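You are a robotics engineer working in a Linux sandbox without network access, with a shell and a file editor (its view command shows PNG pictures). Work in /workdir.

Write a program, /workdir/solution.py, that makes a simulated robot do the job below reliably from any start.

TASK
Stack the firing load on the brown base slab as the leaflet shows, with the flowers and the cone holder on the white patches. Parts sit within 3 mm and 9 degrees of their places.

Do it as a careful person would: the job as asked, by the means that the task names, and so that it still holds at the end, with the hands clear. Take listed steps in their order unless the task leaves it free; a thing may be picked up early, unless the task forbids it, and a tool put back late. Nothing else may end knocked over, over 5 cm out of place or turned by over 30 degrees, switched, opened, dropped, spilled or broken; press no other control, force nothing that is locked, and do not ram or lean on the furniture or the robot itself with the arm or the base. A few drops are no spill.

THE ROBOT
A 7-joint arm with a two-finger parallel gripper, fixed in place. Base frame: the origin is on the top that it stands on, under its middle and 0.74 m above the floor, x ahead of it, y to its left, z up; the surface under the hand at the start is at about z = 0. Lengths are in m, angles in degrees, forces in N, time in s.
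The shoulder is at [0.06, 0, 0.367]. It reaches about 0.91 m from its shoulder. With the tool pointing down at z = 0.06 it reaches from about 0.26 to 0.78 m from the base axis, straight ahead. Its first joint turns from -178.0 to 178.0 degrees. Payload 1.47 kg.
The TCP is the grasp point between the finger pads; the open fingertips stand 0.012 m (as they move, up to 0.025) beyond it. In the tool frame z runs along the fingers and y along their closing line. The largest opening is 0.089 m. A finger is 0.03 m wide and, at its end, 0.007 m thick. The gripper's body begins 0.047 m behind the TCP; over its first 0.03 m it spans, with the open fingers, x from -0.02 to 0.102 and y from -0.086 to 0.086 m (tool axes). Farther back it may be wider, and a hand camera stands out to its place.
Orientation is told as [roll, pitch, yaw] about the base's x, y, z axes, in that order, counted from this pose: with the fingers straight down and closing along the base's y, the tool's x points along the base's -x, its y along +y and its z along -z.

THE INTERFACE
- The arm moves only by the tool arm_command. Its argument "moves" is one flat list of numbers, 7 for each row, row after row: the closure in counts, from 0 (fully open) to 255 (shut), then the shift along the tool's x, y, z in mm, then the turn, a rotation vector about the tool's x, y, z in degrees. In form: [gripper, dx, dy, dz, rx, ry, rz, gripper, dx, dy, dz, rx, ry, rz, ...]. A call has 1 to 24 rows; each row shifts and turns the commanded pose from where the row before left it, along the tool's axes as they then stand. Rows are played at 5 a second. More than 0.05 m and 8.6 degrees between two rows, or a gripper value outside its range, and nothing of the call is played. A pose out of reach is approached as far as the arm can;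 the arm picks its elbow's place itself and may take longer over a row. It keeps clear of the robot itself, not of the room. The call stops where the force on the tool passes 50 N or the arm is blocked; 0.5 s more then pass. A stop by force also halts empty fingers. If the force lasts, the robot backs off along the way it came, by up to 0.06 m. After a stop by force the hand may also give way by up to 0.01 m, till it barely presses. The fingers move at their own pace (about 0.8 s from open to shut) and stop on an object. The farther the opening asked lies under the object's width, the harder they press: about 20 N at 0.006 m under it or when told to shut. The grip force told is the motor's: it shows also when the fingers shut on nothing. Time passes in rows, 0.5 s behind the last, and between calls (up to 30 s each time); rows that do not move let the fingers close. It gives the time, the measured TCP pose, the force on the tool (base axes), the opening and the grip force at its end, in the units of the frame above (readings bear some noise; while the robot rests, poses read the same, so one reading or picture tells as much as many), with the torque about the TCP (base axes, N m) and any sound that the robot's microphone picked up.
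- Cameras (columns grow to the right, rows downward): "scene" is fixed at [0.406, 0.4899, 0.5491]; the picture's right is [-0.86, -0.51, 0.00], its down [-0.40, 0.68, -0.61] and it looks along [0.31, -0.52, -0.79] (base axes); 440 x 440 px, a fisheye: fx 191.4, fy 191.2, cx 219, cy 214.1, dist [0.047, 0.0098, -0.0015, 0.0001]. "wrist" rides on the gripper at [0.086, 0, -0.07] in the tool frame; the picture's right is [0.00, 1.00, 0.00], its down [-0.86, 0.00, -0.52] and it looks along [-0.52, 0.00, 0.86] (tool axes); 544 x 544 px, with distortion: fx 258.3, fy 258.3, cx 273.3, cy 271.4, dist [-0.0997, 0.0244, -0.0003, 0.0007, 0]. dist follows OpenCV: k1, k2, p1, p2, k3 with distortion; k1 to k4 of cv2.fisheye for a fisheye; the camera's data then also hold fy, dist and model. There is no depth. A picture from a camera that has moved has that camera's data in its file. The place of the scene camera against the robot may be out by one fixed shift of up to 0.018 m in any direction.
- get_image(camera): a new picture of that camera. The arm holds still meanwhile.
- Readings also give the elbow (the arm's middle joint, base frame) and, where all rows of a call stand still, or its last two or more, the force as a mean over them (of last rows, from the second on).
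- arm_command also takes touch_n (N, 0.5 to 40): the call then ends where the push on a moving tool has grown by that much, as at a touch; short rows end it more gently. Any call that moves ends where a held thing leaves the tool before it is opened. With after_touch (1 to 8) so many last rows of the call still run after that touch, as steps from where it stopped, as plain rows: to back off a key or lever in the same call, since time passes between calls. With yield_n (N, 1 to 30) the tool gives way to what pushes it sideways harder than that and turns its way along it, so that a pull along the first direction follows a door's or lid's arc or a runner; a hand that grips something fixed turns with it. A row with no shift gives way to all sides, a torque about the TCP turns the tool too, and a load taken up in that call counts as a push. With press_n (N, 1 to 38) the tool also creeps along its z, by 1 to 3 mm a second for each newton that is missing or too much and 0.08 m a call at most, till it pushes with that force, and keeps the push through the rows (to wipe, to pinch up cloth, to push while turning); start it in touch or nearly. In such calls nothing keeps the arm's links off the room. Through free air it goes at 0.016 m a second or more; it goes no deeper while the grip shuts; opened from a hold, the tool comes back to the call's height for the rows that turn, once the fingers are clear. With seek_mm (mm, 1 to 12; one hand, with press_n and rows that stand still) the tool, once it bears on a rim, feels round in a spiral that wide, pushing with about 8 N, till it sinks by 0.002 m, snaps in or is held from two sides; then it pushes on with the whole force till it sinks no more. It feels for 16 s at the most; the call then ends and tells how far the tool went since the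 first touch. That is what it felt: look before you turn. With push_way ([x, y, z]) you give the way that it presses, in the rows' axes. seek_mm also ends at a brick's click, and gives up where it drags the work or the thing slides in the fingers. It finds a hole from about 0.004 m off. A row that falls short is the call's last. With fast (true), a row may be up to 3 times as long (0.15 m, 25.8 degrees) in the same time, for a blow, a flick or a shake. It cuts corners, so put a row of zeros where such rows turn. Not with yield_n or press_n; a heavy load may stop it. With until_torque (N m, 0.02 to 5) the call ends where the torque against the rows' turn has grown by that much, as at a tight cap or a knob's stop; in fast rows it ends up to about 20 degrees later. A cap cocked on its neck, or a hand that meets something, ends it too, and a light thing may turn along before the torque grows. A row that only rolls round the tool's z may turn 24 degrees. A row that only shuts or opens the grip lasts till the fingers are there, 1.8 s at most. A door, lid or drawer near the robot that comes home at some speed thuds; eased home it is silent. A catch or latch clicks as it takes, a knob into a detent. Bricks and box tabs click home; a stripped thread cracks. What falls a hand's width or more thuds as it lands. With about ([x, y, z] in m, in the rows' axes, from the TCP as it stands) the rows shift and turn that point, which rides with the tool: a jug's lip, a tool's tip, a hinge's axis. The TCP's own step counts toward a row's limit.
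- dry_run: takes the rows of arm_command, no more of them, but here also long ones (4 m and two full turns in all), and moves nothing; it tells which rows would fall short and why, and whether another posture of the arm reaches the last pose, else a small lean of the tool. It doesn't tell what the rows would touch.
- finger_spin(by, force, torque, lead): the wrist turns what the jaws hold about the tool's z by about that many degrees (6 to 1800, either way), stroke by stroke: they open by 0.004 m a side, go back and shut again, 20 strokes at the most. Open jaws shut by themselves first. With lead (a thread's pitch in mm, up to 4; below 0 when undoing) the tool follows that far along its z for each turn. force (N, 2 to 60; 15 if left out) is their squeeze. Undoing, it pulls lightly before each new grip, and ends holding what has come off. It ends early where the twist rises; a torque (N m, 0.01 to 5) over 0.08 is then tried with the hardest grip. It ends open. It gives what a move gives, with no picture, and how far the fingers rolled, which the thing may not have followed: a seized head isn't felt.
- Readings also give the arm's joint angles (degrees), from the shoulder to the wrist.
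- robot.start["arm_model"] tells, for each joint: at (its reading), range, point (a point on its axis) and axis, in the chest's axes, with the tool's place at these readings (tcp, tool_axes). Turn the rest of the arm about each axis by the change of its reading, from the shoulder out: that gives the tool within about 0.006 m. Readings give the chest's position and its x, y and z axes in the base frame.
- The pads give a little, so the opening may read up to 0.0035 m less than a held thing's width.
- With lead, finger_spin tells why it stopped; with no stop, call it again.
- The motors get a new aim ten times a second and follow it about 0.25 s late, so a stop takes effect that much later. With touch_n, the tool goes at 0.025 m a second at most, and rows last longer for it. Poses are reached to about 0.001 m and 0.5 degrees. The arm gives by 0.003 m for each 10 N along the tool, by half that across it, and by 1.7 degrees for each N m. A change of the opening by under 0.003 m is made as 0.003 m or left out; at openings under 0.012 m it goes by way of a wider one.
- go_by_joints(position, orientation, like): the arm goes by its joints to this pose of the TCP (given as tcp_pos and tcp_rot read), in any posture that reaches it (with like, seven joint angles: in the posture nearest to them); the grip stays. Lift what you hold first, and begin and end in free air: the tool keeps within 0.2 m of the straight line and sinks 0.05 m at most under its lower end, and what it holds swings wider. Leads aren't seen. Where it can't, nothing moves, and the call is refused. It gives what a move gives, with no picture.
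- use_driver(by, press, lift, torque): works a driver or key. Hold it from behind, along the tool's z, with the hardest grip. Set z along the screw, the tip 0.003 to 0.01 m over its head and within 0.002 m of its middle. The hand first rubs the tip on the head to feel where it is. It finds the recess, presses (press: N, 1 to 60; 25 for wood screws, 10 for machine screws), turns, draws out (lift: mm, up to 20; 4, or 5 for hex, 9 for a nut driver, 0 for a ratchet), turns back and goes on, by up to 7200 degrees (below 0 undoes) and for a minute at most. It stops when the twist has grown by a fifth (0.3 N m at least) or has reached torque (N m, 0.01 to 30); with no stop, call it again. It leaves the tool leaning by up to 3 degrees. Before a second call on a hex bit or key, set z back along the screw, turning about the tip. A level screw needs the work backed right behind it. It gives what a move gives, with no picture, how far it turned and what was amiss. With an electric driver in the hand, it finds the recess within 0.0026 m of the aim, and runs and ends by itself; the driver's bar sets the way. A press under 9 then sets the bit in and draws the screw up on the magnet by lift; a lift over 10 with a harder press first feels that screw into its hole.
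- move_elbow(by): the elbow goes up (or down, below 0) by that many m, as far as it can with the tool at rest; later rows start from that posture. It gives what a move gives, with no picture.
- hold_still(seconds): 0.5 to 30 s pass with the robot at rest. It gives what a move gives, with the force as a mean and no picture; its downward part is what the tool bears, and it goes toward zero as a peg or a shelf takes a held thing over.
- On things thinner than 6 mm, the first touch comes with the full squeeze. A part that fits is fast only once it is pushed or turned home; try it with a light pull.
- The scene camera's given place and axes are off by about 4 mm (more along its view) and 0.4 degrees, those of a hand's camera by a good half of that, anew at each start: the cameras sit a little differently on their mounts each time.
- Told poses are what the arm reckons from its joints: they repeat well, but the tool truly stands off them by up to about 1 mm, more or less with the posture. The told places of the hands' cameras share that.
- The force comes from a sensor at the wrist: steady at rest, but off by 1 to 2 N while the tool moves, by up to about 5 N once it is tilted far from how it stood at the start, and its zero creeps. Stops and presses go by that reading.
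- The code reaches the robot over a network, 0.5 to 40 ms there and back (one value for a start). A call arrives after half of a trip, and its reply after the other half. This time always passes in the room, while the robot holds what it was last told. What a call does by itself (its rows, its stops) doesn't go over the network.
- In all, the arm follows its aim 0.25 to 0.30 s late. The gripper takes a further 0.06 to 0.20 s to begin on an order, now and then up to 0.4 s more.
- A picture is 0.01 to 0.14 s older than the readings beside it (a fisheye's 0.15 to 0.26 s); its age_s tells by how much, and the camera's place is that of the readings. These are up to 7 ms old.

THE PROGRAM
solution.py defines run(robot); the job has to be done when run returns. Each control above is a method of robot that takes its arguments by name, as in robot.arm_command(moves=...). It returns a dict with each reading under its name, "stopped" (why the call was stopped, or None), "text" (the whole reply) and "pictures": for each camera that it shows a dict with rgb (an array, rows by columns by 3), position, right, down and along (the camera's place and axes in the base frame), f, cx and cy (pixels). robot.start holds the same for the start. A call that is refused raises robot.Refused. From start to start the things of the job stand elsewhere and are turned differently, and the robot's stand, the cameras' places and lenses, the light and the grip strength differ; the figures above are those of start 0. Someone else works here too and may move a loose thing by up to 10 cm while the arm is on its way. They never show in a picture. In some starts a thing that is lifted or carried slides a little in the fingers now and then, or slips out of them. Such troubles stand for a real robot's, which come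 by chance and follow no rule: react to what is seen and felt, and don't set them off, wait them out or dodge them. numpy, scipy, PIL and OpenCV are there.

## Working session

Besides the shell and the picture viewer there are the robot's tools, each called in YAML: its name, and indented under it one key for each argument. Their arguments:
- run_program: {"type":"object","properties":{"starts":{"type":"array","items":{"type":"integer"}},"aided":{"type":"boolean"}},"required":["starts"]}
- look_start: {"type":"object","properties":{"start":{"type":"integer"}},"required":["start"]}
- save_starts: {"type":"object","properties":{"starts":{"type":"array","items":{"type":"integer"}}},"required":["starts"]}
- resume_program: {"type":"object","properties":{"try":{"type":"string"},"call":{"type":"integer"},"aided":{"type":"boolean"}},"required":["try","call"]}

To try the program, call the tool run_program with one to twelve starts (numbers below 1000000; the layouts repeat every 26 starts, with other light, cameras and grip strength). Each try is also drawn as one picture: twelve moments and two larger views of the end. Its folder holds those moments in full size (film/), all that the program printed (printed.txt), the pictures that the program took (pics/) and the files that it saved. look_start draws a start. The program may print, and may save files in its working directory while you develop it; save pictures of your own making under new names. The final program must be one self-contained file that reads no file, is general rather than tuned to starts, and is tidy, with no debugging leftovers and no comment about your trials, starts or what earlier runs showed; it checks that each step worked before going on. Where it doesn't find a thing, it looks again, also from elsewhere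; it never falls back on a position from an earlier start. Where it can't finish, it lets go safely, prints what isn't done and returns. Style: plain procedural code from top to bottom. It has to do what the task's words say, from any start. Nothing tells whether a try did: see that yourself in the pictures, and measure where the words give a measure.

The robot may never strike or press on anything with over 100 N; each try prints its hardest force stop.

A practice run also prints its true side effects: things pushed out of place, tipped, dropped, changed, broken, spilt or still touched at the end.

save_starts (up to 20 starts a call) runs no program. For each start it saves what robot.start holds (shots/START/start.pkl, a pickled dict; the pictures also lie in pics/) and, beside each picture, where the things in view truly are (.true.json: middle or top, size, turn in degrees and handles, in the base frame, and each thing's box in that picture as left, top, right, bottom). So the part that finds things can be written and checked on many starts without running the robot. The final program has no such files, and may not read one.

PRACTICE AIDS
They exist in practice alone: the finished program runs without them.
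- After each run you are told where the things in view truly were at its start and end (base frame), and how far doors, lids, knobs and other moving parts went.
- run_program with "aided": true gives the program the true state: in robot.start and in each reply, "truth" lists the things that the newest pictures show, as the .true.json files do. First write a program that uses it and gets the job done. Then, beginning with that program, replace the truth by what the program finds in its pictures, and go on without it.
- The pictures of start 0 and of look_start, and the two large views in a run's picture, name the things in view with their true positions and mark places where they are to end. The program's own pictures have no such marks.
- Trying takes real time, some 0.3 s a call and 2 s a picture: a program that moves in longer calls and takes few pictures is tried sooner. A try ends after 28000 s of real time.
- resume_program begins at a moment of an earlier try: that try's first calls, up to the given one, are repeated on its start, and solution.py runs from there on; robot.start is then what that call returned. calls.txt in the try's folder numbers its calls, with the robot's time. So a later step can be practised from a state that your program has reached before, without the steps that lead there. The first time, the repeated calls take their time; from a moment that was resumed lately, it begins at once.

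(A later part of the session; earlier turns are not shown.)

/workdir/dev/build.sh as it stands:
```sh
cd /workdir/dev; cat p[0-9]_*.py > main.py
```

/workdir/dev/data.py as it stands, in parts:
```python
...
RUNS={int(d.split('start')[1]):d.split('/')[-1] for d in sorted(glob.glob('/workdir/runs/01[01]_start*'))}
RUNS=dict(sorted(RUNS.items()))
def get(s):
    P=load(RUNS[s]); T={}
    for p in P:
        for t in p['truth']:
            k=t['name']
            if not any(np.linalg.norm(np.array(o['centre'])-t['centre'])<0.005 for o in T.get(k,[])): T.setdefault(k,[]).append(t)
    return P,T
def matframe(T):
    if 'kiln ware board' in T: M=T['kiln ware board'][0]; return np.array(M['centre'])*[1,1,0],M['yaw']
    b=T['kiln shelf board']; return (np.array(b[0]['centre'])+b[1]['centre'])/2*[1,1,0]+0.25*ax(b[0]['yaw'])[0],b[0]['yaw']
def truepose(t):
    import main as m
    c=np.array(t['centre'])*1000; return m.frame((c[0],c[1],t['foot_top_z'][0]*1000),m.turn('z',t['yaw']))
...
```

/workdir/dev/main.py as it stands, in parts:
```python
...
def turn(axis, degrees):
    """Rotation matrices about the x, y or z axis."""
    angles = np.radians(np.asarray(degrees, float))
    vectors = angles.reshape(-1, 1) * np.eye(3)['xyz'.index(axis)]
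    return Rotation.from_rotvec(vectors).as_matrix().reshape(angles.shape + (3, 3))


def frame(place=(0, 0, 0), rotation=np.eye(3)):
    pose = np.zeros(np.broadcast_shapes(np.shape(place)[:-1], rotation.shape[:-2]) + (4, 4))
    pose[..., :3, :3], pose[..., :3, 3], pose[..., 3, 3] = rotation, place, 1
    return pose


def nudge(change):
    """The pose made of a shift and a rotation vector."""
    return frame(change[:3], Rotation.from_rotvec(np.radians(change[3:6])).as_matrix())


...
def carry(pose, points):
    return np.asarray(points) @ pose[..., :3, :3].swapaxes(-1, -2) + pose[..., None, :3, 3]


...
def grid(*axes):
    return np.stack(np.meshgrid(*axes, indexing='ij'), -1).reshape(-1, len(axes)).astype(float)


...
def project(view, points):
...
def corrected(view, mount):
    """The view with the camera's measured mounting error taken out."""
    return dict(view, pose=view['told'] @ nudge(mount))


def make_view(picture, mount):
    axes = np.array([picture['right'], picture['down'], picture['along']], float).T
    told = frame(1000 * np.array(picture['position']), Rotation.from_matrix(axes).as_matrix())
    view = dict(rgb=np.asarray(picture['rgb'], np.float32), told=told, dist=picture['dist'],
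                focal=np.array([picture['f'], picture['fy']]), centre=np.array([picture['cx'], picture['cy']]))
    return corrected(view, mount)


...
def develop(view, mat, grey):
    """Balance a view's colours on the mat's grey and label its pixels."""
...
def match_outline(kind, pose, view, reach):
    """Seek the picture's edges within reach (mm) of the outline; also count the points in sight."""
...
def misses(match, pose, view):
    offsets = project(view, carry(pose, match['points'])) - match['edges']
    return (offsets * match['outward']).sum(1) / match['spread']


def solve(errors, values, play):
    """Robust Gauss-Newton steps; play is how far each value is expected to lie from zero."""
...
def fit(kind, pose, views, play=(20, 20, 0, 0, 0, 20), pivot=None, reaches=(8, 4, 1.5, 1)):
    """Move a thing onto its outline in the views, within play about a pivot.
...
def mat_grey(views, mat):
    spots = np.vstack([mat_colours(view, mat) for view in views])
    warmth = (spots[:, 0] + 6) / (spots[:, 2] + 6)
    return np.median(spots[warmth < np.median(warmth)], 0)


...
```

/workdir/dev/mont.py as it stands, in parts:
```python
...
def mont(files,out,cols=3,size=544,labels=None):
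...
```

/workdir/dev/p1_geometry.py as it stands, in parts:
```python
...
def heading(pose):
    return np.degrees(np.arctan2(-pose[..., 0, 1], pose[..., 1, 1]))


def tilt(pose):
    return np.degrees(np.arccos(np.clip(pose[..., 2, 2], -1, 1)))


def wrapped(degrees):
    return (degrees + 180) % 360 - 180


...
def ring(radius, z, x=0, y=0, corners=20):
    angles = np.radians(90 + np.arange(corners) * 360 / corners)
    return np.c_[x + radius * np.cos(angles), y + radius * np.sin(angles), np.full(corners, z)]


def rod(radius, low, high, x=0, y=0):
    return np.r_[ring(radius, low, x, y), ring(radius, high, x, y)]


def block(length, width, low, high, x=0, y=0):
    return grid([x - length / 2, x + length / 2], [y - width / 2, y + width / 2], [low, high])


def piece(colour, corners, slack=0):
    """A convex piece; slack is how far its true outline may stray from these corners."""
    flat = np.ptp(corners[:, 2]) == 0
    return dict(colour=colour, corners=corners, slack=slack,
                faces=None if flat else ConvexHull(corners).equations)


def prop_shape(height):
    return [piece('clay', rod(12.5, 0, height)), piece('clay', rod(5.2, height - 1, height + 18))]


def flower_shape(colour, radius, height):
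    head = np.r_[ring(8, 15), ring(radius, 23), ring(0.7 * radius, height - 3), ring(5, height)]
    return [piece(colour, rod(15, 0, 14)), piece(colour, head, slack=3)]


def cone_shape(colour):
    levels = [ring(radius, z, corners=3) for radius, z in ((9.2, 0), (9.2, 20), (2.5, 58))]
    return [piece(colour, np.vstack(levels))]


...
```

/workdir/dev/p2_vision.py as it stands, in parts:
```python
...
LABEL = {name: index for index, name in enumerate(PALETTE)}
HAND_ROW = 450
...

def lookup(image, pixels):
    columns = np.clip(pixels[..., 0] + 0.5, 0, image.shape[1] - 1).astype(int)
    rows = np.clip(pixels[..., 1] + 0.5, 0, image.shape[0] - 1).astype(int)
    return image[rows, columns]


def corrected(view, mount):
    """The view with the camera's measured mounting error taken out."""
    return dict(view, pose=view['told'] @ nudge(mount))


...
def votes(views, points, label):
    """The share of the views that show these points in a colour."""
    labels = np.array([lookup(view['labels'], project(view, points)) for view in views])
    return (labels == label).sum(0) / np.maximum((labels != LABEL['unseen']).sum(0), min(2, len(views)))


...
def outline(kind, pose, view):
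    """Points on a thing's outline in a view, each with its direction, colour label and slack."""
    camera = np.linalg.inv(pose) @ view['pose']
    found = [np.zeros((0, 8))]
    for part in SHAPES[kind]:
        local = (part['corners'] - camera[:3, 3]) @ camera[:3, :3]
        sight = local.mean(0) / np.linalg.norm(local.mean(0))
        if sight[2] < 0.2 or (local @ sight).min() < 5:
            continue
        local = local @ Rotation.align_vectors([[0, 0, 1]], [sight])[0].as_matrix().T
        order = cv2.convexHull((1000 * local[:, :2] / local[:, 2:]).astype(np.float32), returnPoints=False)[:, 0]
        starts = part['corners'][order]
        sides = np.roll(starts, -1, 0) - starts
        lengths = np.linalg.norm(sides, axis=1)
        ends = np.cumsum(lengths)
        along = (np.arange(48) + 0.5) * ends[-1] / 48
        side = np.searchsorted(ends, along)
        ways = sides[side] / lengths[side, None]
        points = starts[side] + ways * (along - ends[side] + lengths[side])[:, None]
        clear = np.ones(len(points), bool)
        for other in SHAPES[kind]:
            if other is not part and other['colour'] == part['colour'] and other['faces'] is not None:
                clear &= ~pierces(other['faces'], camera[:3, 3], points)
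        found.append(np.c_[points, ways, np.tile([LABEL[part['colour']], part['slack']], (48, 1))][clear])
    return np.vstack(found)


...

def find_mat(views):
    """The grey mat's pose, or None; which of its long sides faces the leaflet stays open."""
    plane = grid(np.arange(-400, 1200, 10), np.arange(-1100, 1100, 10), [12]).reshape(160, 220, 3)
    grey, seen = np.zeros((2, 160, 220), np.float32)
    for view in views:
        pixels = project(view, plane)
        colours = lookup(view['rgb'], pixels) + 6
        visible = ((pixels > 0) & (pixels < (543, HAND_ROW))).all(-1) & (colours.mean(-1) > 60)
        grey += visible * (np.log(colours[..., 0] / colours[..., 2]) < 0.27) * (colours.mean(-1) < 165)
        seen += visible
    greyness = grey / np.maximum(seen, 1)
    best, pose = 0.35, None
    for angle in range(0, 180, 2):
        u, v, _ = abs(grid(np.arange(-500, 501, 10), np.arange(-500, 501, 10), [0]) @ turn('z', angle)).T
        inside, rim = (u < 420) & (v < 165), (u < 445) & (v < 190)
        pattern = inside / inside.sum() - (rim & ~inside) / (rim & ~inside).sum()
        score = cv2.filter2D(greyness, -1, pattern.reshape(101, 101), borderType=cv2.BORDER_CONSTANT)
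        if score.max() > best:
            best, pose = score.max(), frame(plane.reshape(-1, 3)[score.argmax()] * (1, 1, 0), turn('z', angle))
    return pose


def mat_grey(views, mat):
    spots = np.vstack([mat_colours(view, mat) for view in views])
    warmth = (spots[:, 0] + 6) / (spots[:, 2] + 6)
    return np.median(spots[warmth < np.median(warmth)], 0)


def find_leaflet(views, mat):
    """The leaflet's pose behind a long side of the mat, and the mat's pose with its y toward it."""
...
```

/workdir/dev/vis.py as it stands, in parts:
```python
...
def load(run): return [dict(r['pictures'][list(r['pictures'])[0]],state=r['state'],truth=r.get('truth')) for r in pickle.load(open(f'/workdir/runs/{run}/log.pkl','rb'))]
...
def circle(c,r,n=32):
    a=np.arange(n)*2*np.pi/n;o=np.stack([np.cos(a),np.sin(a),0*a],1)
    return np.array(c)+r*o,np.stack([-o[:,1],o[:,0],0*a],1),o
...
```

View /tmp/m1.png

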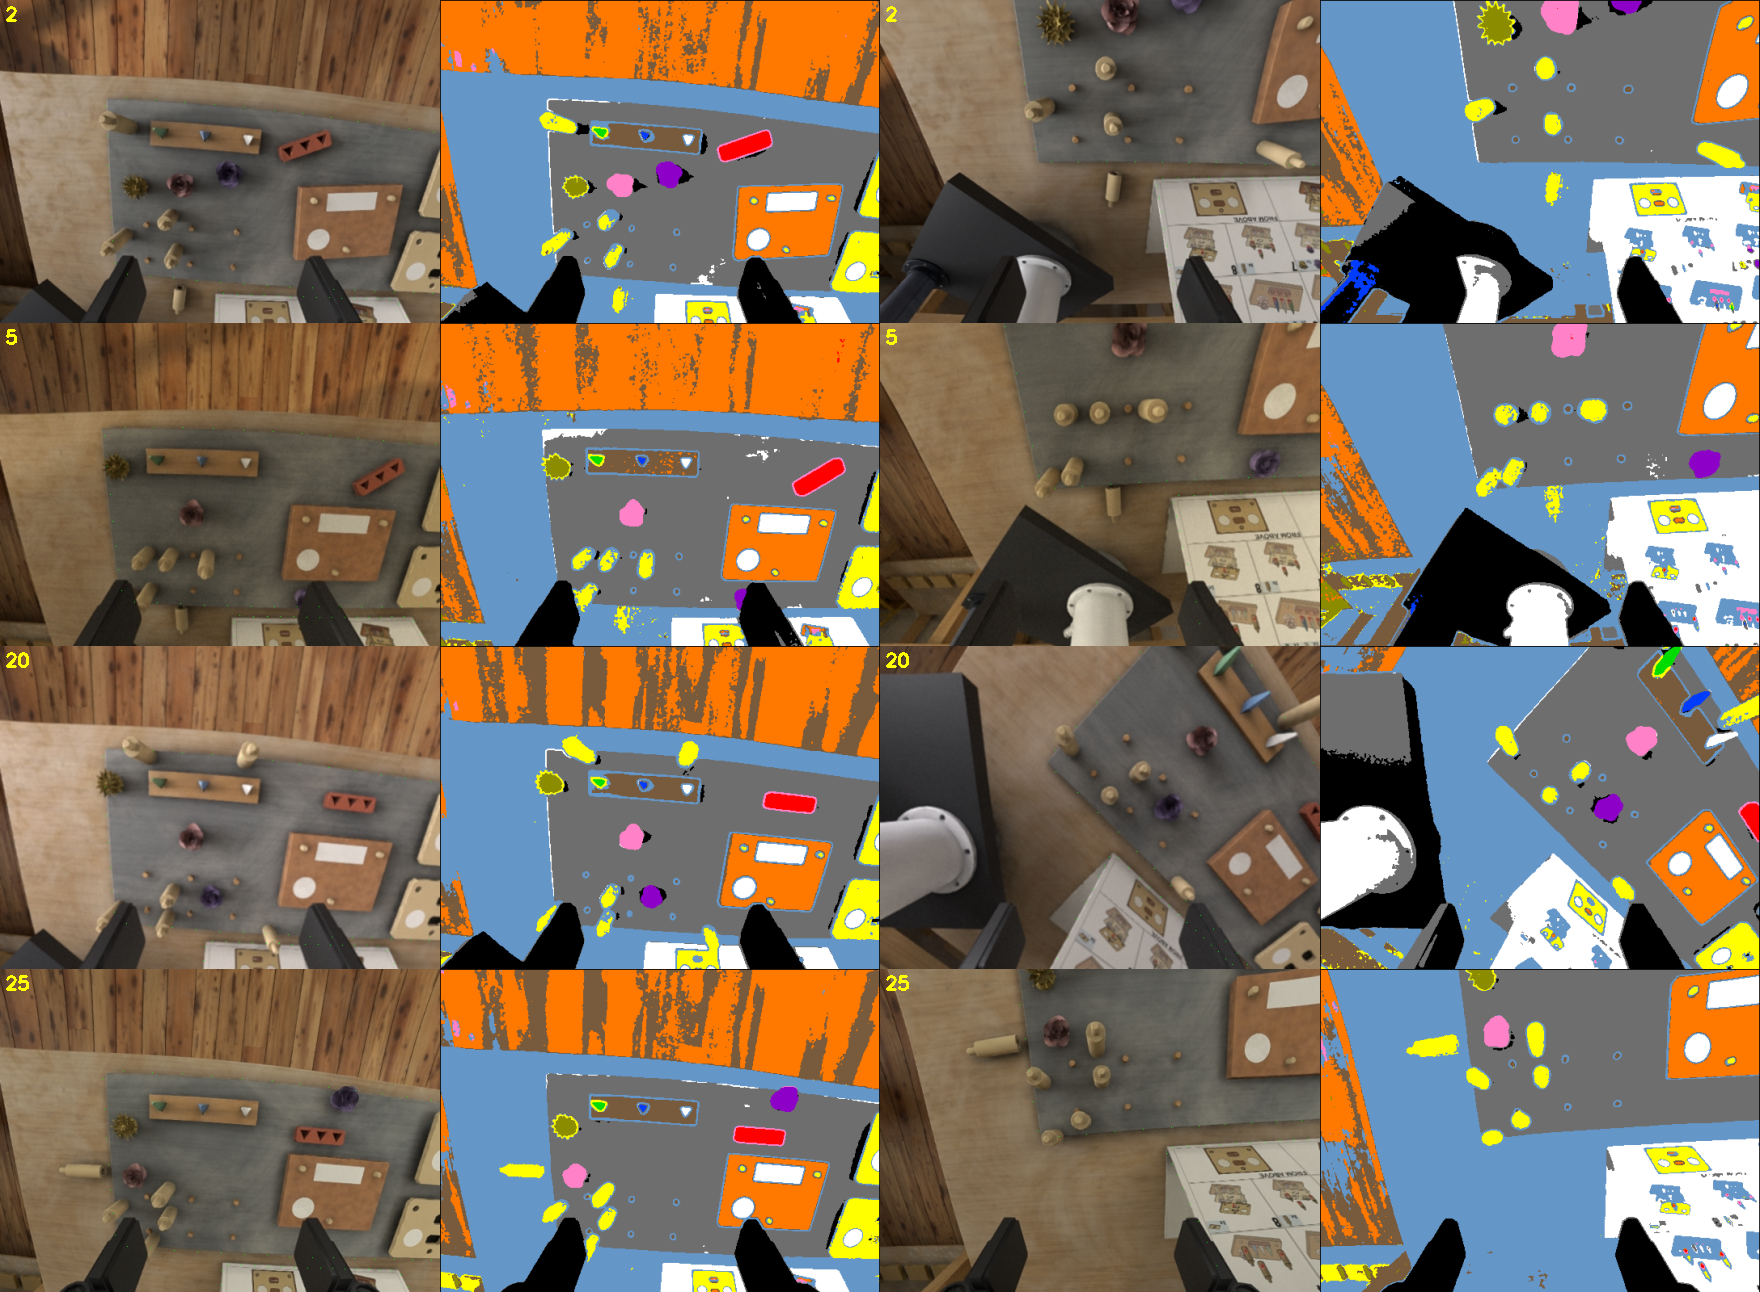

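```bash
cd /workdir; cat > /tmp/t.py <<'E'
import sys,time;sys.path.insert(0,'/workdir/dev')
from data import *
import main as m
np.set_printoptions(precision=2,suppress=True,linewidth=200)
out={}
def cor(view,d):
    v=m.corrected(view,d[:6]); v['focal']=view['focal']*(1+d[6]/100); v['centre']=view['centre']+d[7:9]; v['dist']=np.array(view['dist'])+[d[9]/100,0,0,0,0]; return v
def calib(things,views,extra):
    values=np.zeros(10+6*len(things)); play=np.r_[4,4,4,.5,.5,.5,extra,np.tile([20,20,0.5,0,0,10],len(things))]
    def arranged(values):
        moved=[t['pose']@m.nudge(c) for t,c in zip(things,values[10:].reshape(-1,6))]; cams=[cor(v,values[:10]) for v in views]
        return [(t['kind'],p,v) for t,p in zip(things,moved) for v in cams]
    for reach in (8,4,1.5,1):
        ms=[m.match_outline(*s,reach) for s in arranged(values)]
        f=lambda values: np.concatenate([m.misses(a,p,v) for a,(_,p,v) in zip(ms,arranged(values)) if a])
        values=m.solve(f,values,play)
    return values,np.median(abs(f(values)))
for s in RUNS:
    P,T=get(s); mo,my=matframe(T); mat=m.frame(mo*1000,m.turn('z',my))
    V=[m.make_view(p,np.zeros(6)) for p in P]; grey=m.mat_grey(V[:3],mat)
    for v in V: m.develop(v,mat,grey)
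    th=[dict(kind='slab',pose=truepose(T['kiln base slab'][0]))]+[dict(kind='board',pose=truepose(t)) for t in T['kiln shelf board']]
    t0=time.time(); a,ra=calib(th[:1],V[3:],np.zeros(4)); t1=time.time(); b,rb=calib(th,V[3:],np.zeros(4)); c,rc=calib(th,V[3:],np.array([2,3,3,2]))
    print(s,a[:6],round(ra,2),a[10:13],round(t1-t0,1),'|',b[:6]-a[:6],round(rb,2),'|',c[6:10],round(rc,2))
    out[s]=dict(mount=a[:6],grey=grey)
pickle.dump(out,open('/workdir/dev/cal.pkl','wb'))
E
python /tmp/t.py
```

```text
0 [-0.13 -0.81 -3.28  0.12  0.17  0.06] 0.64 [-0.    0.8  -0.33] 0.1 | [-0.29 -0.04  0.47  0.01  0.07  0.06] 0.59 | [ 0.01 -0.94 -0.53  0.14] 0.58
1 [ 0.35  1.33  1.42 -0.2  -0.11 -0.16] 0.64 [ 0.43  0.48 -0.66] 0.1 | [-0.13  0.1   0.06  0.02  0.04  0.01] 0.52 | [ 0.16 -0.63  0.33  0.04] 0.51
2 [ 0.55 -0.7  -1.45 -0.12 -0.15 -0.08] 0.63 [-0.37  0.04 -0.6 ] 0.1 | [-0.5   0.12  0.44  0.06  0.1   0.07] 0.54 | [-0.08 -1.17 -0.77  0.1 ] 0.51
3 [ 2.69 -1.64 -1.9   0.25 -0.17  0.2 ] 0.63 [-0.15  0.27 -0.84] 0.1 | [-0.32 -0.12  0.5  -0.01  0.08  0.05] 0.54 | [-0.06 -1.21 -0.81 -0.04] 0.52
4 [ 0.75  0.85 -9.48  0.25 -0.18 -0.04] 0.68 [ 0.86  0.14 -0.54] 0.1 | [-0.55 -0.07  0.44  0.02  0.12  0.02] 0.6 | [ 0.06 -0.44 -0.81  0.17] 0.58
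5 [ 1.02 -0.53  3.82 -0.11  0.03 -0.24] 0.71 [ 0.46  0.71 -0.69] 0.1 | [-0.21 -0.14  0.3  -0.02  0.06  0.02] 0.54 | [ 0.02 -0.54 -0.75  0.13] 0.52
6 [ 0.31  0.83 -0.94 -0.08  0.1  -0.12] 0.59 [-0.17  0.32 -0.58] 0.1 | [ 0.01 -0.04  0.18 -0.    0.02 -0.  ] 0.47 | [ 0.2  -0.75 -0.36  0.01] 0.45
8 [ 2.01 -0.12 -3.45 -0.17 -0.17 -0.4 ] 0.67 [-0.3  -0.08 -0.83] 0.1 | [-0.28 -0.11  0.36 -0.02  0.07  0.06] 0.53 | [ 0.09 -0.09 -0.92  0.14] 0.51
9 [ 0.51 -0.37 -0.4  -0.23 -0.22 -0.02] 0.64 [ 0.1  -0.98  0.09] 0.1 | [-0.22 -0.01  0.36  0.01  0.08  0.02] 0.56 | [ 0.09 -0.4  -0.98  0.16] 0.51
11 [ 2.37 -0.58  0.88 -0.11 -0.03  0.19] 0.68 [-0.4   0.5  -0.86] 0.1 | [-0.52 -0.44  0.17 -0.09  0.12  0.04] 0.54 | [-0.06  0.07 -0.83  0.18] 0.52
14 [ 3.73  6.21 -1.95  0.88 -0.45  0.09] 0.73 [0.73 0.43 1.39] 0.1 | [-2.02 -2.68 -0.53 -0.54  0.37  0.12] 0.76 | [-0.51  0.17  0.4   0.52] 0.75
17 [ 0.86  1.31 -4.57 -0.07 -0.13 -0.12] 0.6 [ 0.13 -0.42  0.02] 0.1 | [-0.09 -0.63  0.3  -0.11  0.04  0.01] 0.53 | [-0.07 -0.91 -0.08  0.08] 0.51
20 [ 0.01  0.65  0.77  0.33 -0.09 -0.11] 0.6 [ 0.14  0.71 -0.24] 0.1 | [-0.18 -0.28  0.29 -0.04  0.04  0.04] 0.53 | [-0.02 -0.68  0.34 -0.  ] 0.51
22 [ 2.51 -0.78 -1.47 -0.02 -0.4  -0.03] 0.59 [-0.18  0.65 -0.65] 0.1 | [-0.14  0.05  0.4   0.03  0.05  0.02] 0.51 | [ 0.05 -0.94 -0.41  0.09] 0.47
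25 [ 1.04  3.52 -5.41 -0.06 -0.13 -0.13] 0.73 [ 0.03  0.9  -0.12] 0.1 | [-0.26 -0.46  0.51 -0.07  0.08  0.  ] 0.67 | [ 0.14 -0.61 -0.03  0.18] 0.66
```

```bash
cd /workdir; cat >> dev/data.py <<'E'
def views(s):
    import main as m
    P,T=get(s); mo,my=matframe(T); mat=m.frame(mo*1000,m.turn('z',my)); C=pickle.load(open('/workdir/dev/cal.pkl','rb'))[s]
    V=[m.develop(m.make_view(p,C['mount']),mat,C['grey']) for p in P]
    return P,T,mat,V
np.set_printoptions(precision=2,suppress=True,linewidth=200)
E
cat > /tmp/t.py <<'E'
import sys,time;sys.path.insert(0,'/workdir/dev')
from data import *
import main as m
for s in (14,25,6):
    P,T,mat,V=views(s)
    S,q=m.fit('slab',truepose(T['kiln base slab'][0]),V[3:],play=(20,20,.5,0,0,20)); print(s,q,S[:3,3])
    for i,v in enumerate(V):
        S2,q=m.fit('slab',S,[v],play=(20,20,20,0,0,20)); a=m.match_outline('slab',S2,v,1)
        if not a or len(a['points'])<30: continue
        r=m.misses(a,S2,v)*a['spread']; pt=a['points']
        grp=np.where((abs(pt[:,0])>94.9)|(abs(pt[:,1])>69.9),np.where(pt[:,2]>17,0,1),np.where(pt[:,1]<0,2,3))
        print(' ',i,P[i]['state']['tag'],S2[:3,3]-S[:3,3],round(q,2),len(r),np.array([np.median(r[grp==g]) if (grp==g).any() else np.nan for g in range(4)]),np.median(abs(r)).round(2),P[i]['age_s'],(np.array(P[i]['state']['tcp_pos'])*1000-m.carry(v['told'],[[0,0,0]])[0])@m.Rotation.from_euler('xyz',P[i]['state']['tcp_rot'],degrees=True).as_matrix())
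E
python /tmp/t.py
```

```text
14 0.6339100346020762 [ 435.59 -437.25   13.38]
  0 sweep [ 1.58 -1.95 -0.84] 0.83 119 [-0.     nan  0.02 -0.17] 0.11 0.025 [ 85.7   -0.23 -70.05]
  1 sweep [ 0.17 -3.92 -8.84] 0.79 124 [ 0.2   0.86 -0.06 -0.16] 0.16 0.019 [ 85.39   0.   -70.25]
  3 mat [ 0.37  2.12 -1.56] 0.88 123 [ 0.09  0.08 -0.01 -0.26] 0.19 0.049 [ 85.44   0.19 -70.03]
  4 mat [-0.47  1.18 -1.64] 0.79 116 [ 0.43  0.01  0.09 -0.3 ] 0.21 0.027 [ 85.42   0.05 -70.15]
  5 mat [-0.01  0.28 -0.44] 0.83 121 [-0.03   nan  0.1  -0.27] 0.19 0.035 [ 85.15   0.01 -70.1 ]
  6 mat [-0.84 -2.48 -6.67] 0.85 122 [ 0.31  0.34  0.02 -0.24] 0.18 0.019 [ 85.36  -0.5  -69.93]
  7 mat [-0.45 -1.67 -0.77] 0.76 65 [ 0.62   nan  0.01 -0.13] 0.14 0.05 [ 85.36  -0.13 -70.16]
  8 mat [-0.63 -2.11 -1.17] 0.81 67 [ 0.56   nan  0.06 -0.14] 0.14 0.05 [ 85.36  -0.13 -70.16]
  9 leaflet [-0.51 -1.56 -0.81] 0.77 123 [ 0.45  0.58  0.14 -0.4 ] 0.38 0.041 [ 85.67   0.12 -69.79]
  10 slab [-0.03 -0.07 -0.52] 0.8 131 [ 0.06   nan  0.34 -0.59] 0.33 0.023 [ 85.85   0.09 -69.91]
  11 slab [-1.46  0.62 -1.06] 0.77 115 [-0.04   nan  0.17 -0.29] 0.23 0.027 [ 86.04  -0.31 -69.64]
  12 slab [ 0.02  0.02 -0.03] 0.86 127 [ 0.12   nan  0.12 -0.43] 0.24 0.033 [ 85.25  -0.21 -70.17]
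  13 slab [-0.03 -0.89 -0.5 ] 0.75 136 [ 0.08   nan  0.41 -0.74] 0.4 0.018 [ 85.35   0.4  -69.96]
25 0.80548128342246 [ 503.37 -198.36   11.88]
  0 sweep [ 0.71 -6.18 -3.87] 0.79 101 [ 0.17  0.12  0.03 -0.16] 0.12 0.115 [ 85.73  -0.34 -69.94]
  1 sweep [-0.89 -0.42 -2.84] 0.98 140 [-0.01  0.26  0.04 -0.21] 0.1 0.108 [ 85.83  -0.28 -70.  ]
  2 sweep [ 1.33  1.79 -4.45] 0.92 138 [ 0.08  0.07  0.02 -0.16] 0.12 0.126 [ 85.78   0.2  -70.03]
  3 mat [ 1.54  1.91 -1.59] 0.98 143 [ 0.11  0.01  0.06 -0.27] 0.17 0.119 [ 85.53  -0.37 -69.78]
  4 mat [ 0.24  0.99 -1.3 ] 1.0 144 [ 0.1   0.02  0.08 -0.23] 0.16 0.117 [ 85.8    0.07 -69.82]
  5 mat [-0.1  -0.83 -1.8 ] 1.0 144 [ 0.01   nan  0.15 -0.3 ] 0.18 0.126 [ 85.85  -0.04 -69.77]
  6 mat [-2.15 -0.57 -3.63] 0.99 139 [ 0.08  0.14  0.08 -0.27] 0.16 0.111 [ 85.46   0.1  -69.62]
  7 mat [-2.25 -1.92 -2.63] 1.0 93 [ 0.13  0.3   0.01 -0.21] 0.2 0.139 [ 85.65  -0.02 -69.77]
  8 mat [-1.02 -3.44 -2.48] 0.88 97 [ 0.13  0.11  0.17 -0.35] 0.22 0.11 [ 85.95  -0.03 -69.69]
  9 leaflet [-0.49 -0.21 -1.4 ] 0.94 137 [-0.02 -0.01  0.32 -0.36] 0.3 0.132 [ 86.16  -0.01 -70.29]
  10 slab [ 0.3  -0.35 -0.94] 0.95 144 [ 0.01   nan  0.16 -0.46] 0.16 0.114 [ 84.97   0.34 -69.92]
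  11 slab [-0.2   0.36 -0.86] 0.9 138 [ 0.23 -0.22  0.18 -0.35] 0.29 0.129 [ 86.06  -0.04 -70.1 ]
  12 slab [ 0.45 -0.   -0.84] 0.89 143 [ 0.09   nan  0.27 -0.5 ] 0.24 0.109 [ 85.73  -0.39 -70.06]
  13 slab [-0.   -0.02 -0.96] 0.91 144 [ 0.09   nan  0.21 -0.51] 0.21 0.11 [ 85.55   0.12 -69.77]
6 0.9199192462987887 [593.18 -41.68  11.42]
  0 sweep [ 1.07 -2.04 -3.16] 0.94 136 [ 0.07  0.08 -0.03 -0.2 ] 0.11 0.032 [ 85.33  -0.35 -69.95]
  1 sweep [ 0.3   0.81 -0.43] 0.99 143 [ 0.06   nan  0.03 -0.21] 0.11 0.016 [ 85.64  -0.5  -69.53]
  2 sweep [ 1.82  2.84 -2.02] 0.92 132 [ 0.1   0.15 -0.07 -0.23] 0.15 0.034 [ 85.45  -0.   -69.6 ]
  3 mat [-0.87  1.02 -0.75] 0.94 135 [ 0.11  0.05  0.04 -0.32] 0.18 0.018 [ 85.26  -0.38 -69.98]
  4 mat [-0.61  0.18 -0.85] 0.98 141 [ 0.03  0.39  0.03 -0.32] 0.15 0.034 [ 85.52  -0.59 -69.56]
  5 mat [ 0.26  0.18 -0.73] 0.99 144 [ 0.22 -0.15  0.07 -0.32] 0.21 0.028 [ 85.22  -0.48 -69.86]
  6 mat [ 0.12 -0.46 -1.  ] 0.97 134 [ 0.03  0.07  0.05 -0.31] 0.13 0.042 [ 85.34   0.02 -69.81]
  7 mat [ 1.89 -2.57 -2.81] 1.0 61 [-0.22  0.1   0.03   nan] 0.11 0.036 [ 85.33  -0.54 -70.02]
  8 mat [ 2.1  -0.98 -2.09] 0.97 144 [ 0.23  0.02  0.01 -0.32] 0.14 0.027 [ 85.09   0.11 -70.13]
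  9 leaflet [-0.21 -0.12 -0.85] 0.93 133 [ 0.17  0.22  0.12 -0.48] 0.2 0.044 [ 85.46  -0.51 -69.49]
  10 slab [-0.14  0.04 -0.57] 0.9 144 [ 0.08   nan  0.28 -0.5 ] 0.25 0.034 [ 85.67   0.53 -69.99]
  11 slab [-0.26 -0.1  -0.4 ] 0.9 140 [ 0.17 -0.19  0.23 -0.61] 0.28 0.035 [ 86.01  -0.01 -69.76]
  12 slab [-0.07  0.04 -0.59] 0.88 143 [-0.1    nan  0.08 -0.58] 0.24 0.026 [ 85.32  -0.16 -69.68]
  13 slab [-0.02 -0.34 -0.67] 0.91 144 [ 0.11   nan  0.23 -0.47] 0.23 0.034 [ 85.07   0.5  -69.45]
```

```bash
cd /workdir; cat > /tmp/t.py <<'E'
import sys,time;sys.path.insert(0,'/workdir/dev')
from data import *
import main as m
def orth(v,T,x0,x1,y0,y1,z,res,step):
    xs=np.arange(x0,x1,res);ys=np.arange(y1,y0,-res);G=m.grid(ys,xs,[z])[:,[1,0,2]]
    px=m.project(v,m.carry(T,G)).reshape(len(ys),len(xs),2).astype(np.float32)
    im=cv2.remap(v['rgb'],px,None,cv2.INTER_CUBIC); im=np.ascontiguousarray((255*(np.clip(im,0,255)/255)**0.6).astype(np.uint8)[...,::-1])
    for x in range(-1000,1000,step):
        c=int((x-x0)/res); cv2.line(im,(c,0),(c,900),(0,255,0),1); cv2.putText(im,str(x),(c+2,im.shape[0]-4),0,0.4,(0,0,255))
        r=int((y1-x)/res); cv2.line(im,(0,r),(900,r),(0,255,0),1); cv2.putText(im,str(x),(2,r-2),0,0.4,(0,0,255))
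    return im
P,T,mat,V=views(22); ims=[orth(V[6],mat,130,430,-170,170,24,.6,50),orth(V[8],mat,130,430,-170,170,22,.6,50)]
P,T,mat,V=views(20)
for i in (8,7): ims.append(orth(V[i],np.eye(4),-200,250,-250,250,100,.9,50))
P,T,mat,V=views(5); ims.append(orth(V[8],np.eye(4),-200,250,-250,250,100,.9,50))
Q=load('009_start0'); mo=np.array([555.3,18,0]); mat=m.frame(mo,m.turn('z',135)); 
sc=[(m.project(m.make_view(p,np.zeros(6)),m.carry(mat,[[-250,83,24]]))[0],i) for i,p in enumerate(Q) if i>6]
print([(i,a.round()) for a,i in sc if 0<a[0]<544 and 0<a[1]<400])
i=min(sc,key=lambda a:np.linalg.norm(a[0]-[272,250]))[1]
ims.append(orth(m.make_view(Q[i],np.array([0,-.8,-3.3,.12,.17,0])),mat,-400,-100,-170,170,24,.6,50))
mont(ims,'/tmp/m1.png',3,None)
E
python /tmp/t.py
```

```text
[(15, array([432., 311.])), (16, array([444., 324.])), (17, array([412., 284.])), (21, array([454., 315.])), (22, array([468., 326.])), (23, array([437., 291.])), (27, array([421., 242.])), (28, array([421., 243.])), (29, array([393., 218.])), (35, array([513., 223.])), (36, array([524., 336.])), (39, array([525., 333.])), (40, array([296., 200.])), (41, array([538., 336.])), (42, array([481., 327.]))]
```

View /tmp/m1.png

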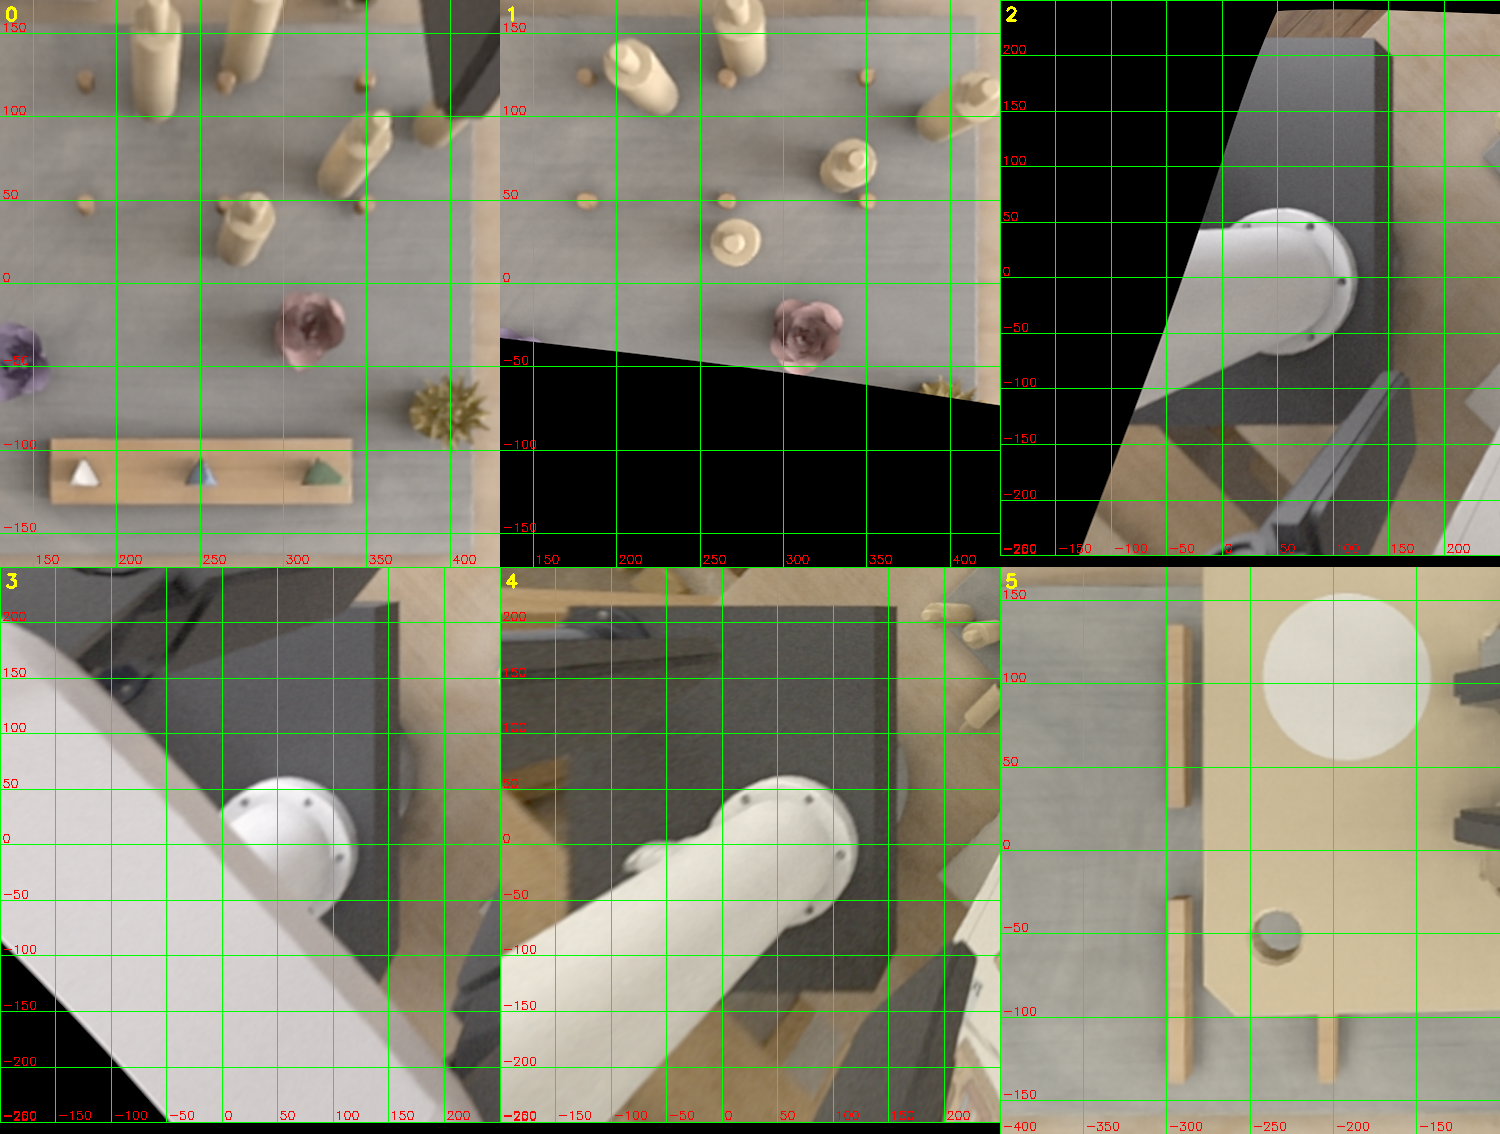

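```bash
cd /workdir; python - <<'E'
import re
s=open('dev/p1_geometry.py').read()
a=s.index("PINS = ")
s=s[:a]+'''def bulk(*solids):
    """Pieces that the hand must keep clear of, but that are not looked for in pictures."""
    return [piece(None, corners) for corners in solids]


PINS = [(0, 50), (-72, -48), (72, -48)]
SOCKETS = [(-29, -2.2), (0, -2.2), (29, -2.2)]
LEAFLET_LEAN = turn('x', -27)
SHAPES = {
    'robot': bulk(block(276, 350, 0, 100, y=41), rod(65, 0, 420, x=60)),
    'mat': [piece('grey', block(840, 330, 0, 12))] + bulk(
        block(182, 40, 0, 24, 250, -113),
        *[block(12, 112, 0, 24, x, y) for x in (-294, -206) for y in (-83, 83)],
        *[rod(6, 0, 22, x, y) for x in (180, 265, 350) for y in (49, 123)]),
    'leaflet': [piece('white', block(420, 2, 0, 297) @ LEAFLET_LEAN.T)] + bulk(
        *[block(426, 195 - y, 0, 2 * y + 15, y=(195 + y) / 2 - 2) for y in range(0, 130, 5)]),
    'slab': [piece('brown', block(190, 140, 0, 18)),
             piece('white', block(93.3, 33.3, 18, 18, y=-42.5)), piece('white', ring(20.6, 18, 55, 28))]
            + bulk(*[rod(5.5, 18, 27, *pin) for pin in PINS]),
    'board': [piece('clay', np.r_[block(180, 118, 0, 9), block(164, 134, 0, 9)]),
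              piece('white', ring(20.6, 9, -54.3, 18.4)), piece('white', ring(20.6, 9, 54.3, 18.4))],
    'holder': [piece('red', block(86, 26, 0, 15))] + [piece('red', ring(10.1, 15, *at, 3)) for at in SOCKETS],
    'tall prop': prop_shape(70),
    'short prop': prop_shape(52),
    'rose': flower_shape('pink', 20, 36),
    'dahlia': flower_shape('olive', 22, 31),
    'peony': flower_shape('purple', 20.5, 36),
    'green cone': cone_shape('green'),
    'white cone': cone_shape('white'),
    'blue cone': cone_shape('blue'),
}
FLOWERS = ('rose', 'dahlia', 'peony')
FLAT = ('robot', 'mat', 'slab', 'board')


def family(kind):
    return 'flower' if kind in FLOWERS else kind.split()[-1]


def corners_of(kind):
    return np.vstack([part['corners'] for part in SHAPES[kind]])


def middle(thing):
    return carry(thing['pose'], [[0, 0, corners_of(thing['kind'])[:, 2].max() / 2]])[0]


# ------------------------------------------------------------------ the map of heights

CELL, MAP_CORNER, MAP_SIZE = 2, np.array([-300, -1000]), (1000, 700)


def paint(image, cells, value):
    cv2.fillConvexPoly(image, cv2.convexHull(np.round(16 * cells).astype(np.int32)), value, shift=4)


def lookup(image, pixels):
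    columns = np.clip(pixels[..., 0] + 0.5, 0, image.shape[1] - 1).astype(int)
    rows = np.clip(pixels[..., 1] + 0.5, 0, image.shape[0] - 1).astype(int)
    return image[rows, columns]


def height_map(things):
    heights = np.zeros(MAP_SIZE, np.int16)
    solids = [carry(thing['pose'], part['corners']) for thing in things for part in SHAPES[thing['kind']]
              if (thing['kind'], part['colour']) != ('leaflet', 'white')]
    for corners in sorted(solids, key=lambda corners: corners[:, 2].max()):
        paint(heights, (corners[:, :2] - MAP_CORNER) / CELL, round(corners[:, 2].max()))
    return heights


def height_at(heights, points):
    return lookup(heights, (points[..., :2] - MAP_CORNER) / CELL)
'''
open('dev/p1_geometry.py','w').write(s)
s=open('dev/p2_vision.py').read()
a=s.index("def lookup");b=s.index("def corrected");s=s[:a]+s[b:]
s=s.replace("        if sight[2] < 0.2 or","        if not part['colour'] or sight[2] < 0.2 or")
s=s.replace("if other is not part and other['colour'] == part['colour'] and other['faces'] is not None:","if other is not part and other['colour'] == part['colour'] and not (part['flat'] or other['flat']):")
a=s.index("def find_mat");b=s.index("def mat_grey")
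s=s[:a]+'''def find_mat(views):
    """The grey mat's pose, or None; which of its long sides faces the leaflet stays open."""
    plane = grid(np.arange(-400, 1200, 10), np.arange(-1100, 1100, 10), [12]).reshape(160, 220, 3)
    casts = np.array([0, 0.07, 0.14, 0.21])
    grey, seen = np.zeros((2, 160, 220, len(casts)), np.float32)
    for view in views:
        pixels = project(view, plane)
        colours = lookup(view['rgb'], pixels) + 6
        lightness = colours.mean(-1, keepdims=True)
        visible = ((pixels > 0) & (pixels < (543, HAND_ROW))).all(-1, keepdims=True) & (lightness > 60)
        grey += visible * (abs(np.log(colours[..., :1] / colours[..., 2:]) - casts) < 0.07) * (lightness < 170)
        seen += visible
    greyness = grey / np.maximum(seen, 1)
    best, pose = 0.3, None
    for angle in range(0, 180, 2):
        u, v, _ = abs(grid(np.arange(-500, 501, 10), np.arange(-500, 501, 10), [0]) @ turn('z', angle)).T
        inside, rim = (u < 420) & (v < 165), (u < 445) & (v < 190)
        pattern = inside / inside.sum() - (rim & ~inside) / (rim & ~inside).sum()
        score = cv2.filter2D(greyness, -1, pattern.reshape(101, 101), borderType=cv2.BORDER_CONSTANT).max(-1)
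        if score.max() > best:
            best, pose = score.max(), frame(plane.reshape(-1, 3)[score.argmax()] * (1, 1, 0), turn('z', angle))
    return pose


'''+s[b:]
s+='''

# Per family: the turns about the upright that look different, the heights at which its
# colour is sought, and its tilt when it lies on its side.
LOOKS = {
    'slab': (range(0, 360, 8), [18], None),
    'board': (range(0, 360, 8), [15], None),
    'holder': (range(0, 360, 10), [12], None),
    'prop': ([0], [10, 28, 46], 90),
    'flower': ([0], [20], 70),
    'cone': (range(0, 120, 20), [15, 28], 90),
}


def footprint_pattern(kind, attitude, cell):
    """A filter that answers to a thing's colour where it covers the ground, and to none around it."""
    reach = int(np.abs(carry(attitude, corners_of(kind))[:, :2]).max() / cell) + 4
    own, covered = np.zeros((2, 2 * reach + 1, 2 * reach + 1), np.uint8)
    for part in SHAPES[kind]:
        if part['colour']:
            cells = carry(attitude, part['corners'] * (0.9, 0.9, 1))[:, :2] / cell + reach
            paint(own, cells, int(part['colour'] == SHAPES[kind][0]['colour']))
            paint(covered, cells, 1)
    other = cv2.dilate(covered, np.ones((7, 7))) - own
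    return own / own.sum() - 0.8 * other / other.sum()


def resting(kind, rotation):
    """The pose with this rotation in which a thing rests on z = 0, its middle over the origin."""
    corners = corners_of(kind)
    shift = -rotation @ (0, 0, corners[:, 2].max() / 2)
    shift[2] = -(corners @ rotation.T)[:, 2].min()
    return frame(shift, rotation)


def sightings(kind, views, mat, known):
    """Every place on or beside the mat where the views may show a thing of this kind."""
    cell = 3
    spots = carry(mat, grid(np.arange(-300, 331, cell), np.arange(-600, 661, cell), [0])[:, [1, 0, 2]])
    spots = spots.reshape(211, 421, 3)
    spots[..., 2] = height_at(height_map([thing for thing in known if thing['kind'] in FLAT]), spots)
    vacant = (height_at(height_map(known), spots) <= spots[..., 2]) & (spots[..., 2] != 100)
    yaws, levels, lying_tilt = LOOKS[family(kind)]
    ways = [(turn('z', yaws), levels)]
    if lying_tilt:
        ways.append((turn('z', np.arange(0, 360, 20)) @ turn('y', lying_tilt), [min(levels[0], 14)]))
    found = []
    for rotations, levels in ways:
        colour = LABEL[SHAPES[kind][0]['colour']]
        shares = np.min([votes(views, spots + (0, 0, level), colour) for level in levels], 0) ** 2 * vacant
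        attitudes = [resting(kind, rotation) for rotation in rotations]
        scores = np.array([cv2.filter2D(shares, -1, footprint_pattern(kind, attitude, cell)) for attitude in attitudes])
        peaks = scores.max(0)
        for _ in range(8 if family(kind) == 'prop' else 3):
            row, column = np.unravel_index(peaks.argmax(), peaks.shape)
            if peaks[row, column] < 0.12:
                break
            cv2.circle(peaks, (int(column), int(row)), 25 if kind in FLAT else 7, 0, -1)
            for index in np.flatnonzero(scores[:, row, column] >= 0.85 * scores[:, row, column].max()):
                guess = frame(spots[row, column], mat[:3, :3]) @ attitudes[index]
                pose, support = fit(kind, guess, views, play=(10, 10, 6, 0, 0, 20),
                                    pivot=frame(spots[row, column]), reaches=(10, 5, 2.5))
                found.append(dict(kind=kind, pose=pose, support=support, score=scores[index, row, column]))
    return found
'''
open('dev/p2_vision.py','w').write(s)
s=open('dev/p1_geometry.py').read()
s=s.replace("""    return dict(colour=colour, corners=corners, slack=slack,
""","""    return dict(colour=colour, corners=corners, slack=slack, flat=flat,
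""")
open('dev/p1_geometry.py','w').write(s)
E
sh dev/build.sh
cat >> dev/data.py <<'E'
def kindof(n):
    for k in ('slab','holder','rose','dahlia','peony','leaflet'):
        if k in n: return k
    if 'shelf' in n: return 'board'
    if 'ware' in n: return 'mat'
    return n.split()[0]+' '+n.split()[-1]
E
cat > /tmp/t.py <<'E'
import sys,time;sys.path.insert(0,'/workdir/dev')
from data import *
import main as m
for s in map(int,sys.argv[1:]):
    P,T,mat,V=views(s); TT={kindof(k):v for k,v in T.items()}
    f=m.find_mat(V[:3]); L,mat,sc=m.find_leaflet(V[:3],mat); print('=====',s,f[:2,3]-mat[:2,3],sc)
    known=[dict(kind='robot',pose=np.eye(4)),dict(kind='mat',pose=mat),dict(kind='leaflet',pose=L)]
    for k in list(m.SHAPES)[3:]:
        t0=time.time(); F=m.sightings(k,V[3:9],mat,known); F.sort(key=lambda f:-f['support']); out=[]; shown=[]
        for f in F:
            c=m.middle(f); ly=m.tilt(f['pose'])>30
            if any(np.linalg.norm(c-o)<10 and ly==l for o,l in shown): continue
            shown.append((c,ly))
            d=[np.linalg.norm((c-np.array(t['centre'])*1000)[:2]) for t in TT[k]]; t=TT[k][np.argmin(d)]
            ok=min(d)<8 and ly==(t.get('tilt',0)>30)
            out.append(f"{'L' if ly else ''}{f['support']:.2f}/{f['score']:.2f}"+(f"[{min(d):.1f},{c[2]-t['centre'][2]*1000:.0f}"+(f",{m.wrapped(m.heading(f['pose'])-t['yaw']):.0f}" if m.family(k) not in('prop','flower') else '')+']' if ok else ''))
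        print(k,f'{time.time()-t0:.1f}s',' '.join(out[:9]))
        if k=='slab': known.append(F[0])
        if k=='board': known+=[dict(kind=k,pose=truepose(t)) for t in TT[k]]
E
python /tmp/t.py 2 3 11
```

```text
===== 2 [-1.  2.] [0.61 0.01]
slab 0.7s 0.91/0.58[0.1,-1,-0] 0.05/0.34 0.05/0.41 0.02/0.34 0.01/0.41
board 0.4s 0.90/0.54[0.6,-0,-1] 0.83/0.54[1.1,-1,-1] 0.03/0.42
holder 0.6s 0.87/0.86[0.8,-2,0] 0.63/0.61 0.62/0.58
tall prop 0.6s 0.88/0.72[1.0,-1] 0.87/0.74[1.3,-2] 0.83/0.78[1.1,-1] L0.62/0.52 0.53/0.54 0.51/0.77 L0.43/0.64 L0.34/0.61 L0.32/0.53
short prop 0.8s 0.88/0.54[1.0,-1] 0.83/0.77[0.5,-0] L0.75/0.76[1.9,1] 0.69/0.72 0.67/0.74 0.65/0.78 L0.54/0.52 L0.34/0.61 L0.26/0.58
rose 0.7s 0.73/0.82[1.9,-1] L0.55/0.76 L0.36/0.36 L0.32/0.28 0.28/0.18
dahlia 0.8s 0.44/0.15 L0.44/0.23 L0.43/0.72 0.35/0.65[0.6,-5] L0.32/0.16 0.00/0.17
peony 1.0s L0.54/0.78 L0.44/0.31 L0.37/0.28 0.25/0.83[2.5,-0] 0.17/0.20
green cone 0.3s 0.79/0.47[2.8,7,2] L0.24/0.31 L0.12/0.21 L0.12/0.28
white cone 0.5s 0.31/0.61 0.29/0.60 0.20/0.67 L0.19/0.45 L0.16/0.50 L0.16/0.46 L0.14/0.52 L0.11/0.55 L0.09/0.56
blue cone 0.3s 0.68/0.41[3.0,6,-2] L0.16/0.23 L0.14/0.20 L0.12/0.19
===== 3 [4. 3.] [0.52 0.  ]
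slab 0.7s 0.87/0.71[0.2,-1,-0] 0.05/0.32 0.04/0.44 0.02/0.34
board 0.5s 0.91/0.52[1.1,-0,0] 0.83/0.49[0.5,-1,0] 0.02/0.44
holder 0.6s 0.83/0.81[0.2,-1,-0] 0.58/0.56 0.33/0.59
tall prop 0.7s 0.90/0.74[0.5,-1] 0.79/0.64[0.5,-1] 0.75/0.71[0.4,-1] 0.56/0.72 0.52/0.70 0.51/0.79 L0.29/0.52 L0.27/0.52 L0.26/0.56
short prop 0.8s 0.87/0.79[0.3,-1] 0.86/0.72[0.6,-1] 0.86/0.70[0.5,-1] 0.73/0.64 0.72/0.74 0.62/0.71 L0.26/0.51 L0.25/0.49 L0.24/0.52
rose 0.6s L0.57/0.77 0.52/0.83[2.8,2] L0.48/0.26 L0.42/0.25 0.41/0.21 0.00/0.21
dahlia 0.8s L0.55/0.71 0.48/0.65[0.6,-6] L0.46/0.19 0.25/0.13 L0.25/0.20 0.20/0.18
peony 0.6s L0.76/0.68[0.4,1] L0.50/0.34 0.33/0.70 L0.30/0.30[6.8,-14] L0.30/0.19 0.24/0.22 0.00/0.22
green cone 0.3s 0.66/0.53[2.7,8,1] L0.32/0.31 L0.20/0.21 L0.15/0.22 L0.12/0.21
white cone 0.5s 0.31/0.67 0.28/0.61 L0.21/0.46 L0.19/0.48 L0.15/0.47 L0.13/0.55 0.12/0.50 L0.12/0.45 0.08/0.51
blue cone 0.3s 0.54/0.33[2.0,3,117] L0.17/0.20 L0.11/0.17 L0.09/0.19
===== 11 [ 0. -5.] [0.51 0.  ]
slab 0.7s 0.91/0.66[0.5,-1,-0] 0.05/0.35 0.05/0.35 0.04/0.42 0.04/0.33
board 0.4s 0.92/0.45[0.3,-1,-0] 0.85/0.46[0.3,-1,-0] 0.04/0.39
holder 0.7s 0.91/0.86[0.1,-1,-0] 0.29/0.60 0.27/0.59
tall prop 0.5s 0.86/0.66[0.3,-1] 0.56/0.76 L0.38/0.62 L0.31/0.61 L0.24/0.54 L0.23/0.58 0.22/0.56 L0.20/0.67 L0.15/0.64
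short prop 0.6s 0.79/0.76[0.0,-2] 0.73/0.66 L0.32/0.50 L0.31/0.57 L0.26/0.62 L0.24/0.59 L0.22/0.60 L0.22/0.58 L0.20/0.51
rose 1.3s L0.62/0.75 0.54/0.83[1.3,1] L0.46/0.23 L0.45/0.31 L0.06/0.21 L0.04/0.22
dahlia 0.8s L0.41/0.74 0.41/0.65[0.9,-7] 0.39/0.13 L0.32/0.22 L0.31/0.17 0.12/0.14
peony 0.9s 0.71/0.85[1.2,-0] L0.45/0.79 L0.44/0.25 L0.37/0.33 0.15/0.24
green cone 0.2s 0.74/0.43[1.7,8,1] L0.16/0.20 L0.14/0.20 L0.13/0.19
white cone 0.3s L0.51/0.72 0.37/0.60 L0.32/0.56 L0.30/0.58 0.30/0.60 0.12/0.69
blue cone 0.4s 0.73/0.40[1.7,8,-2] L0.29/0.20 L0.15/0.16 L0.14/0.18 0.13/0.15 0.09/0.16
```

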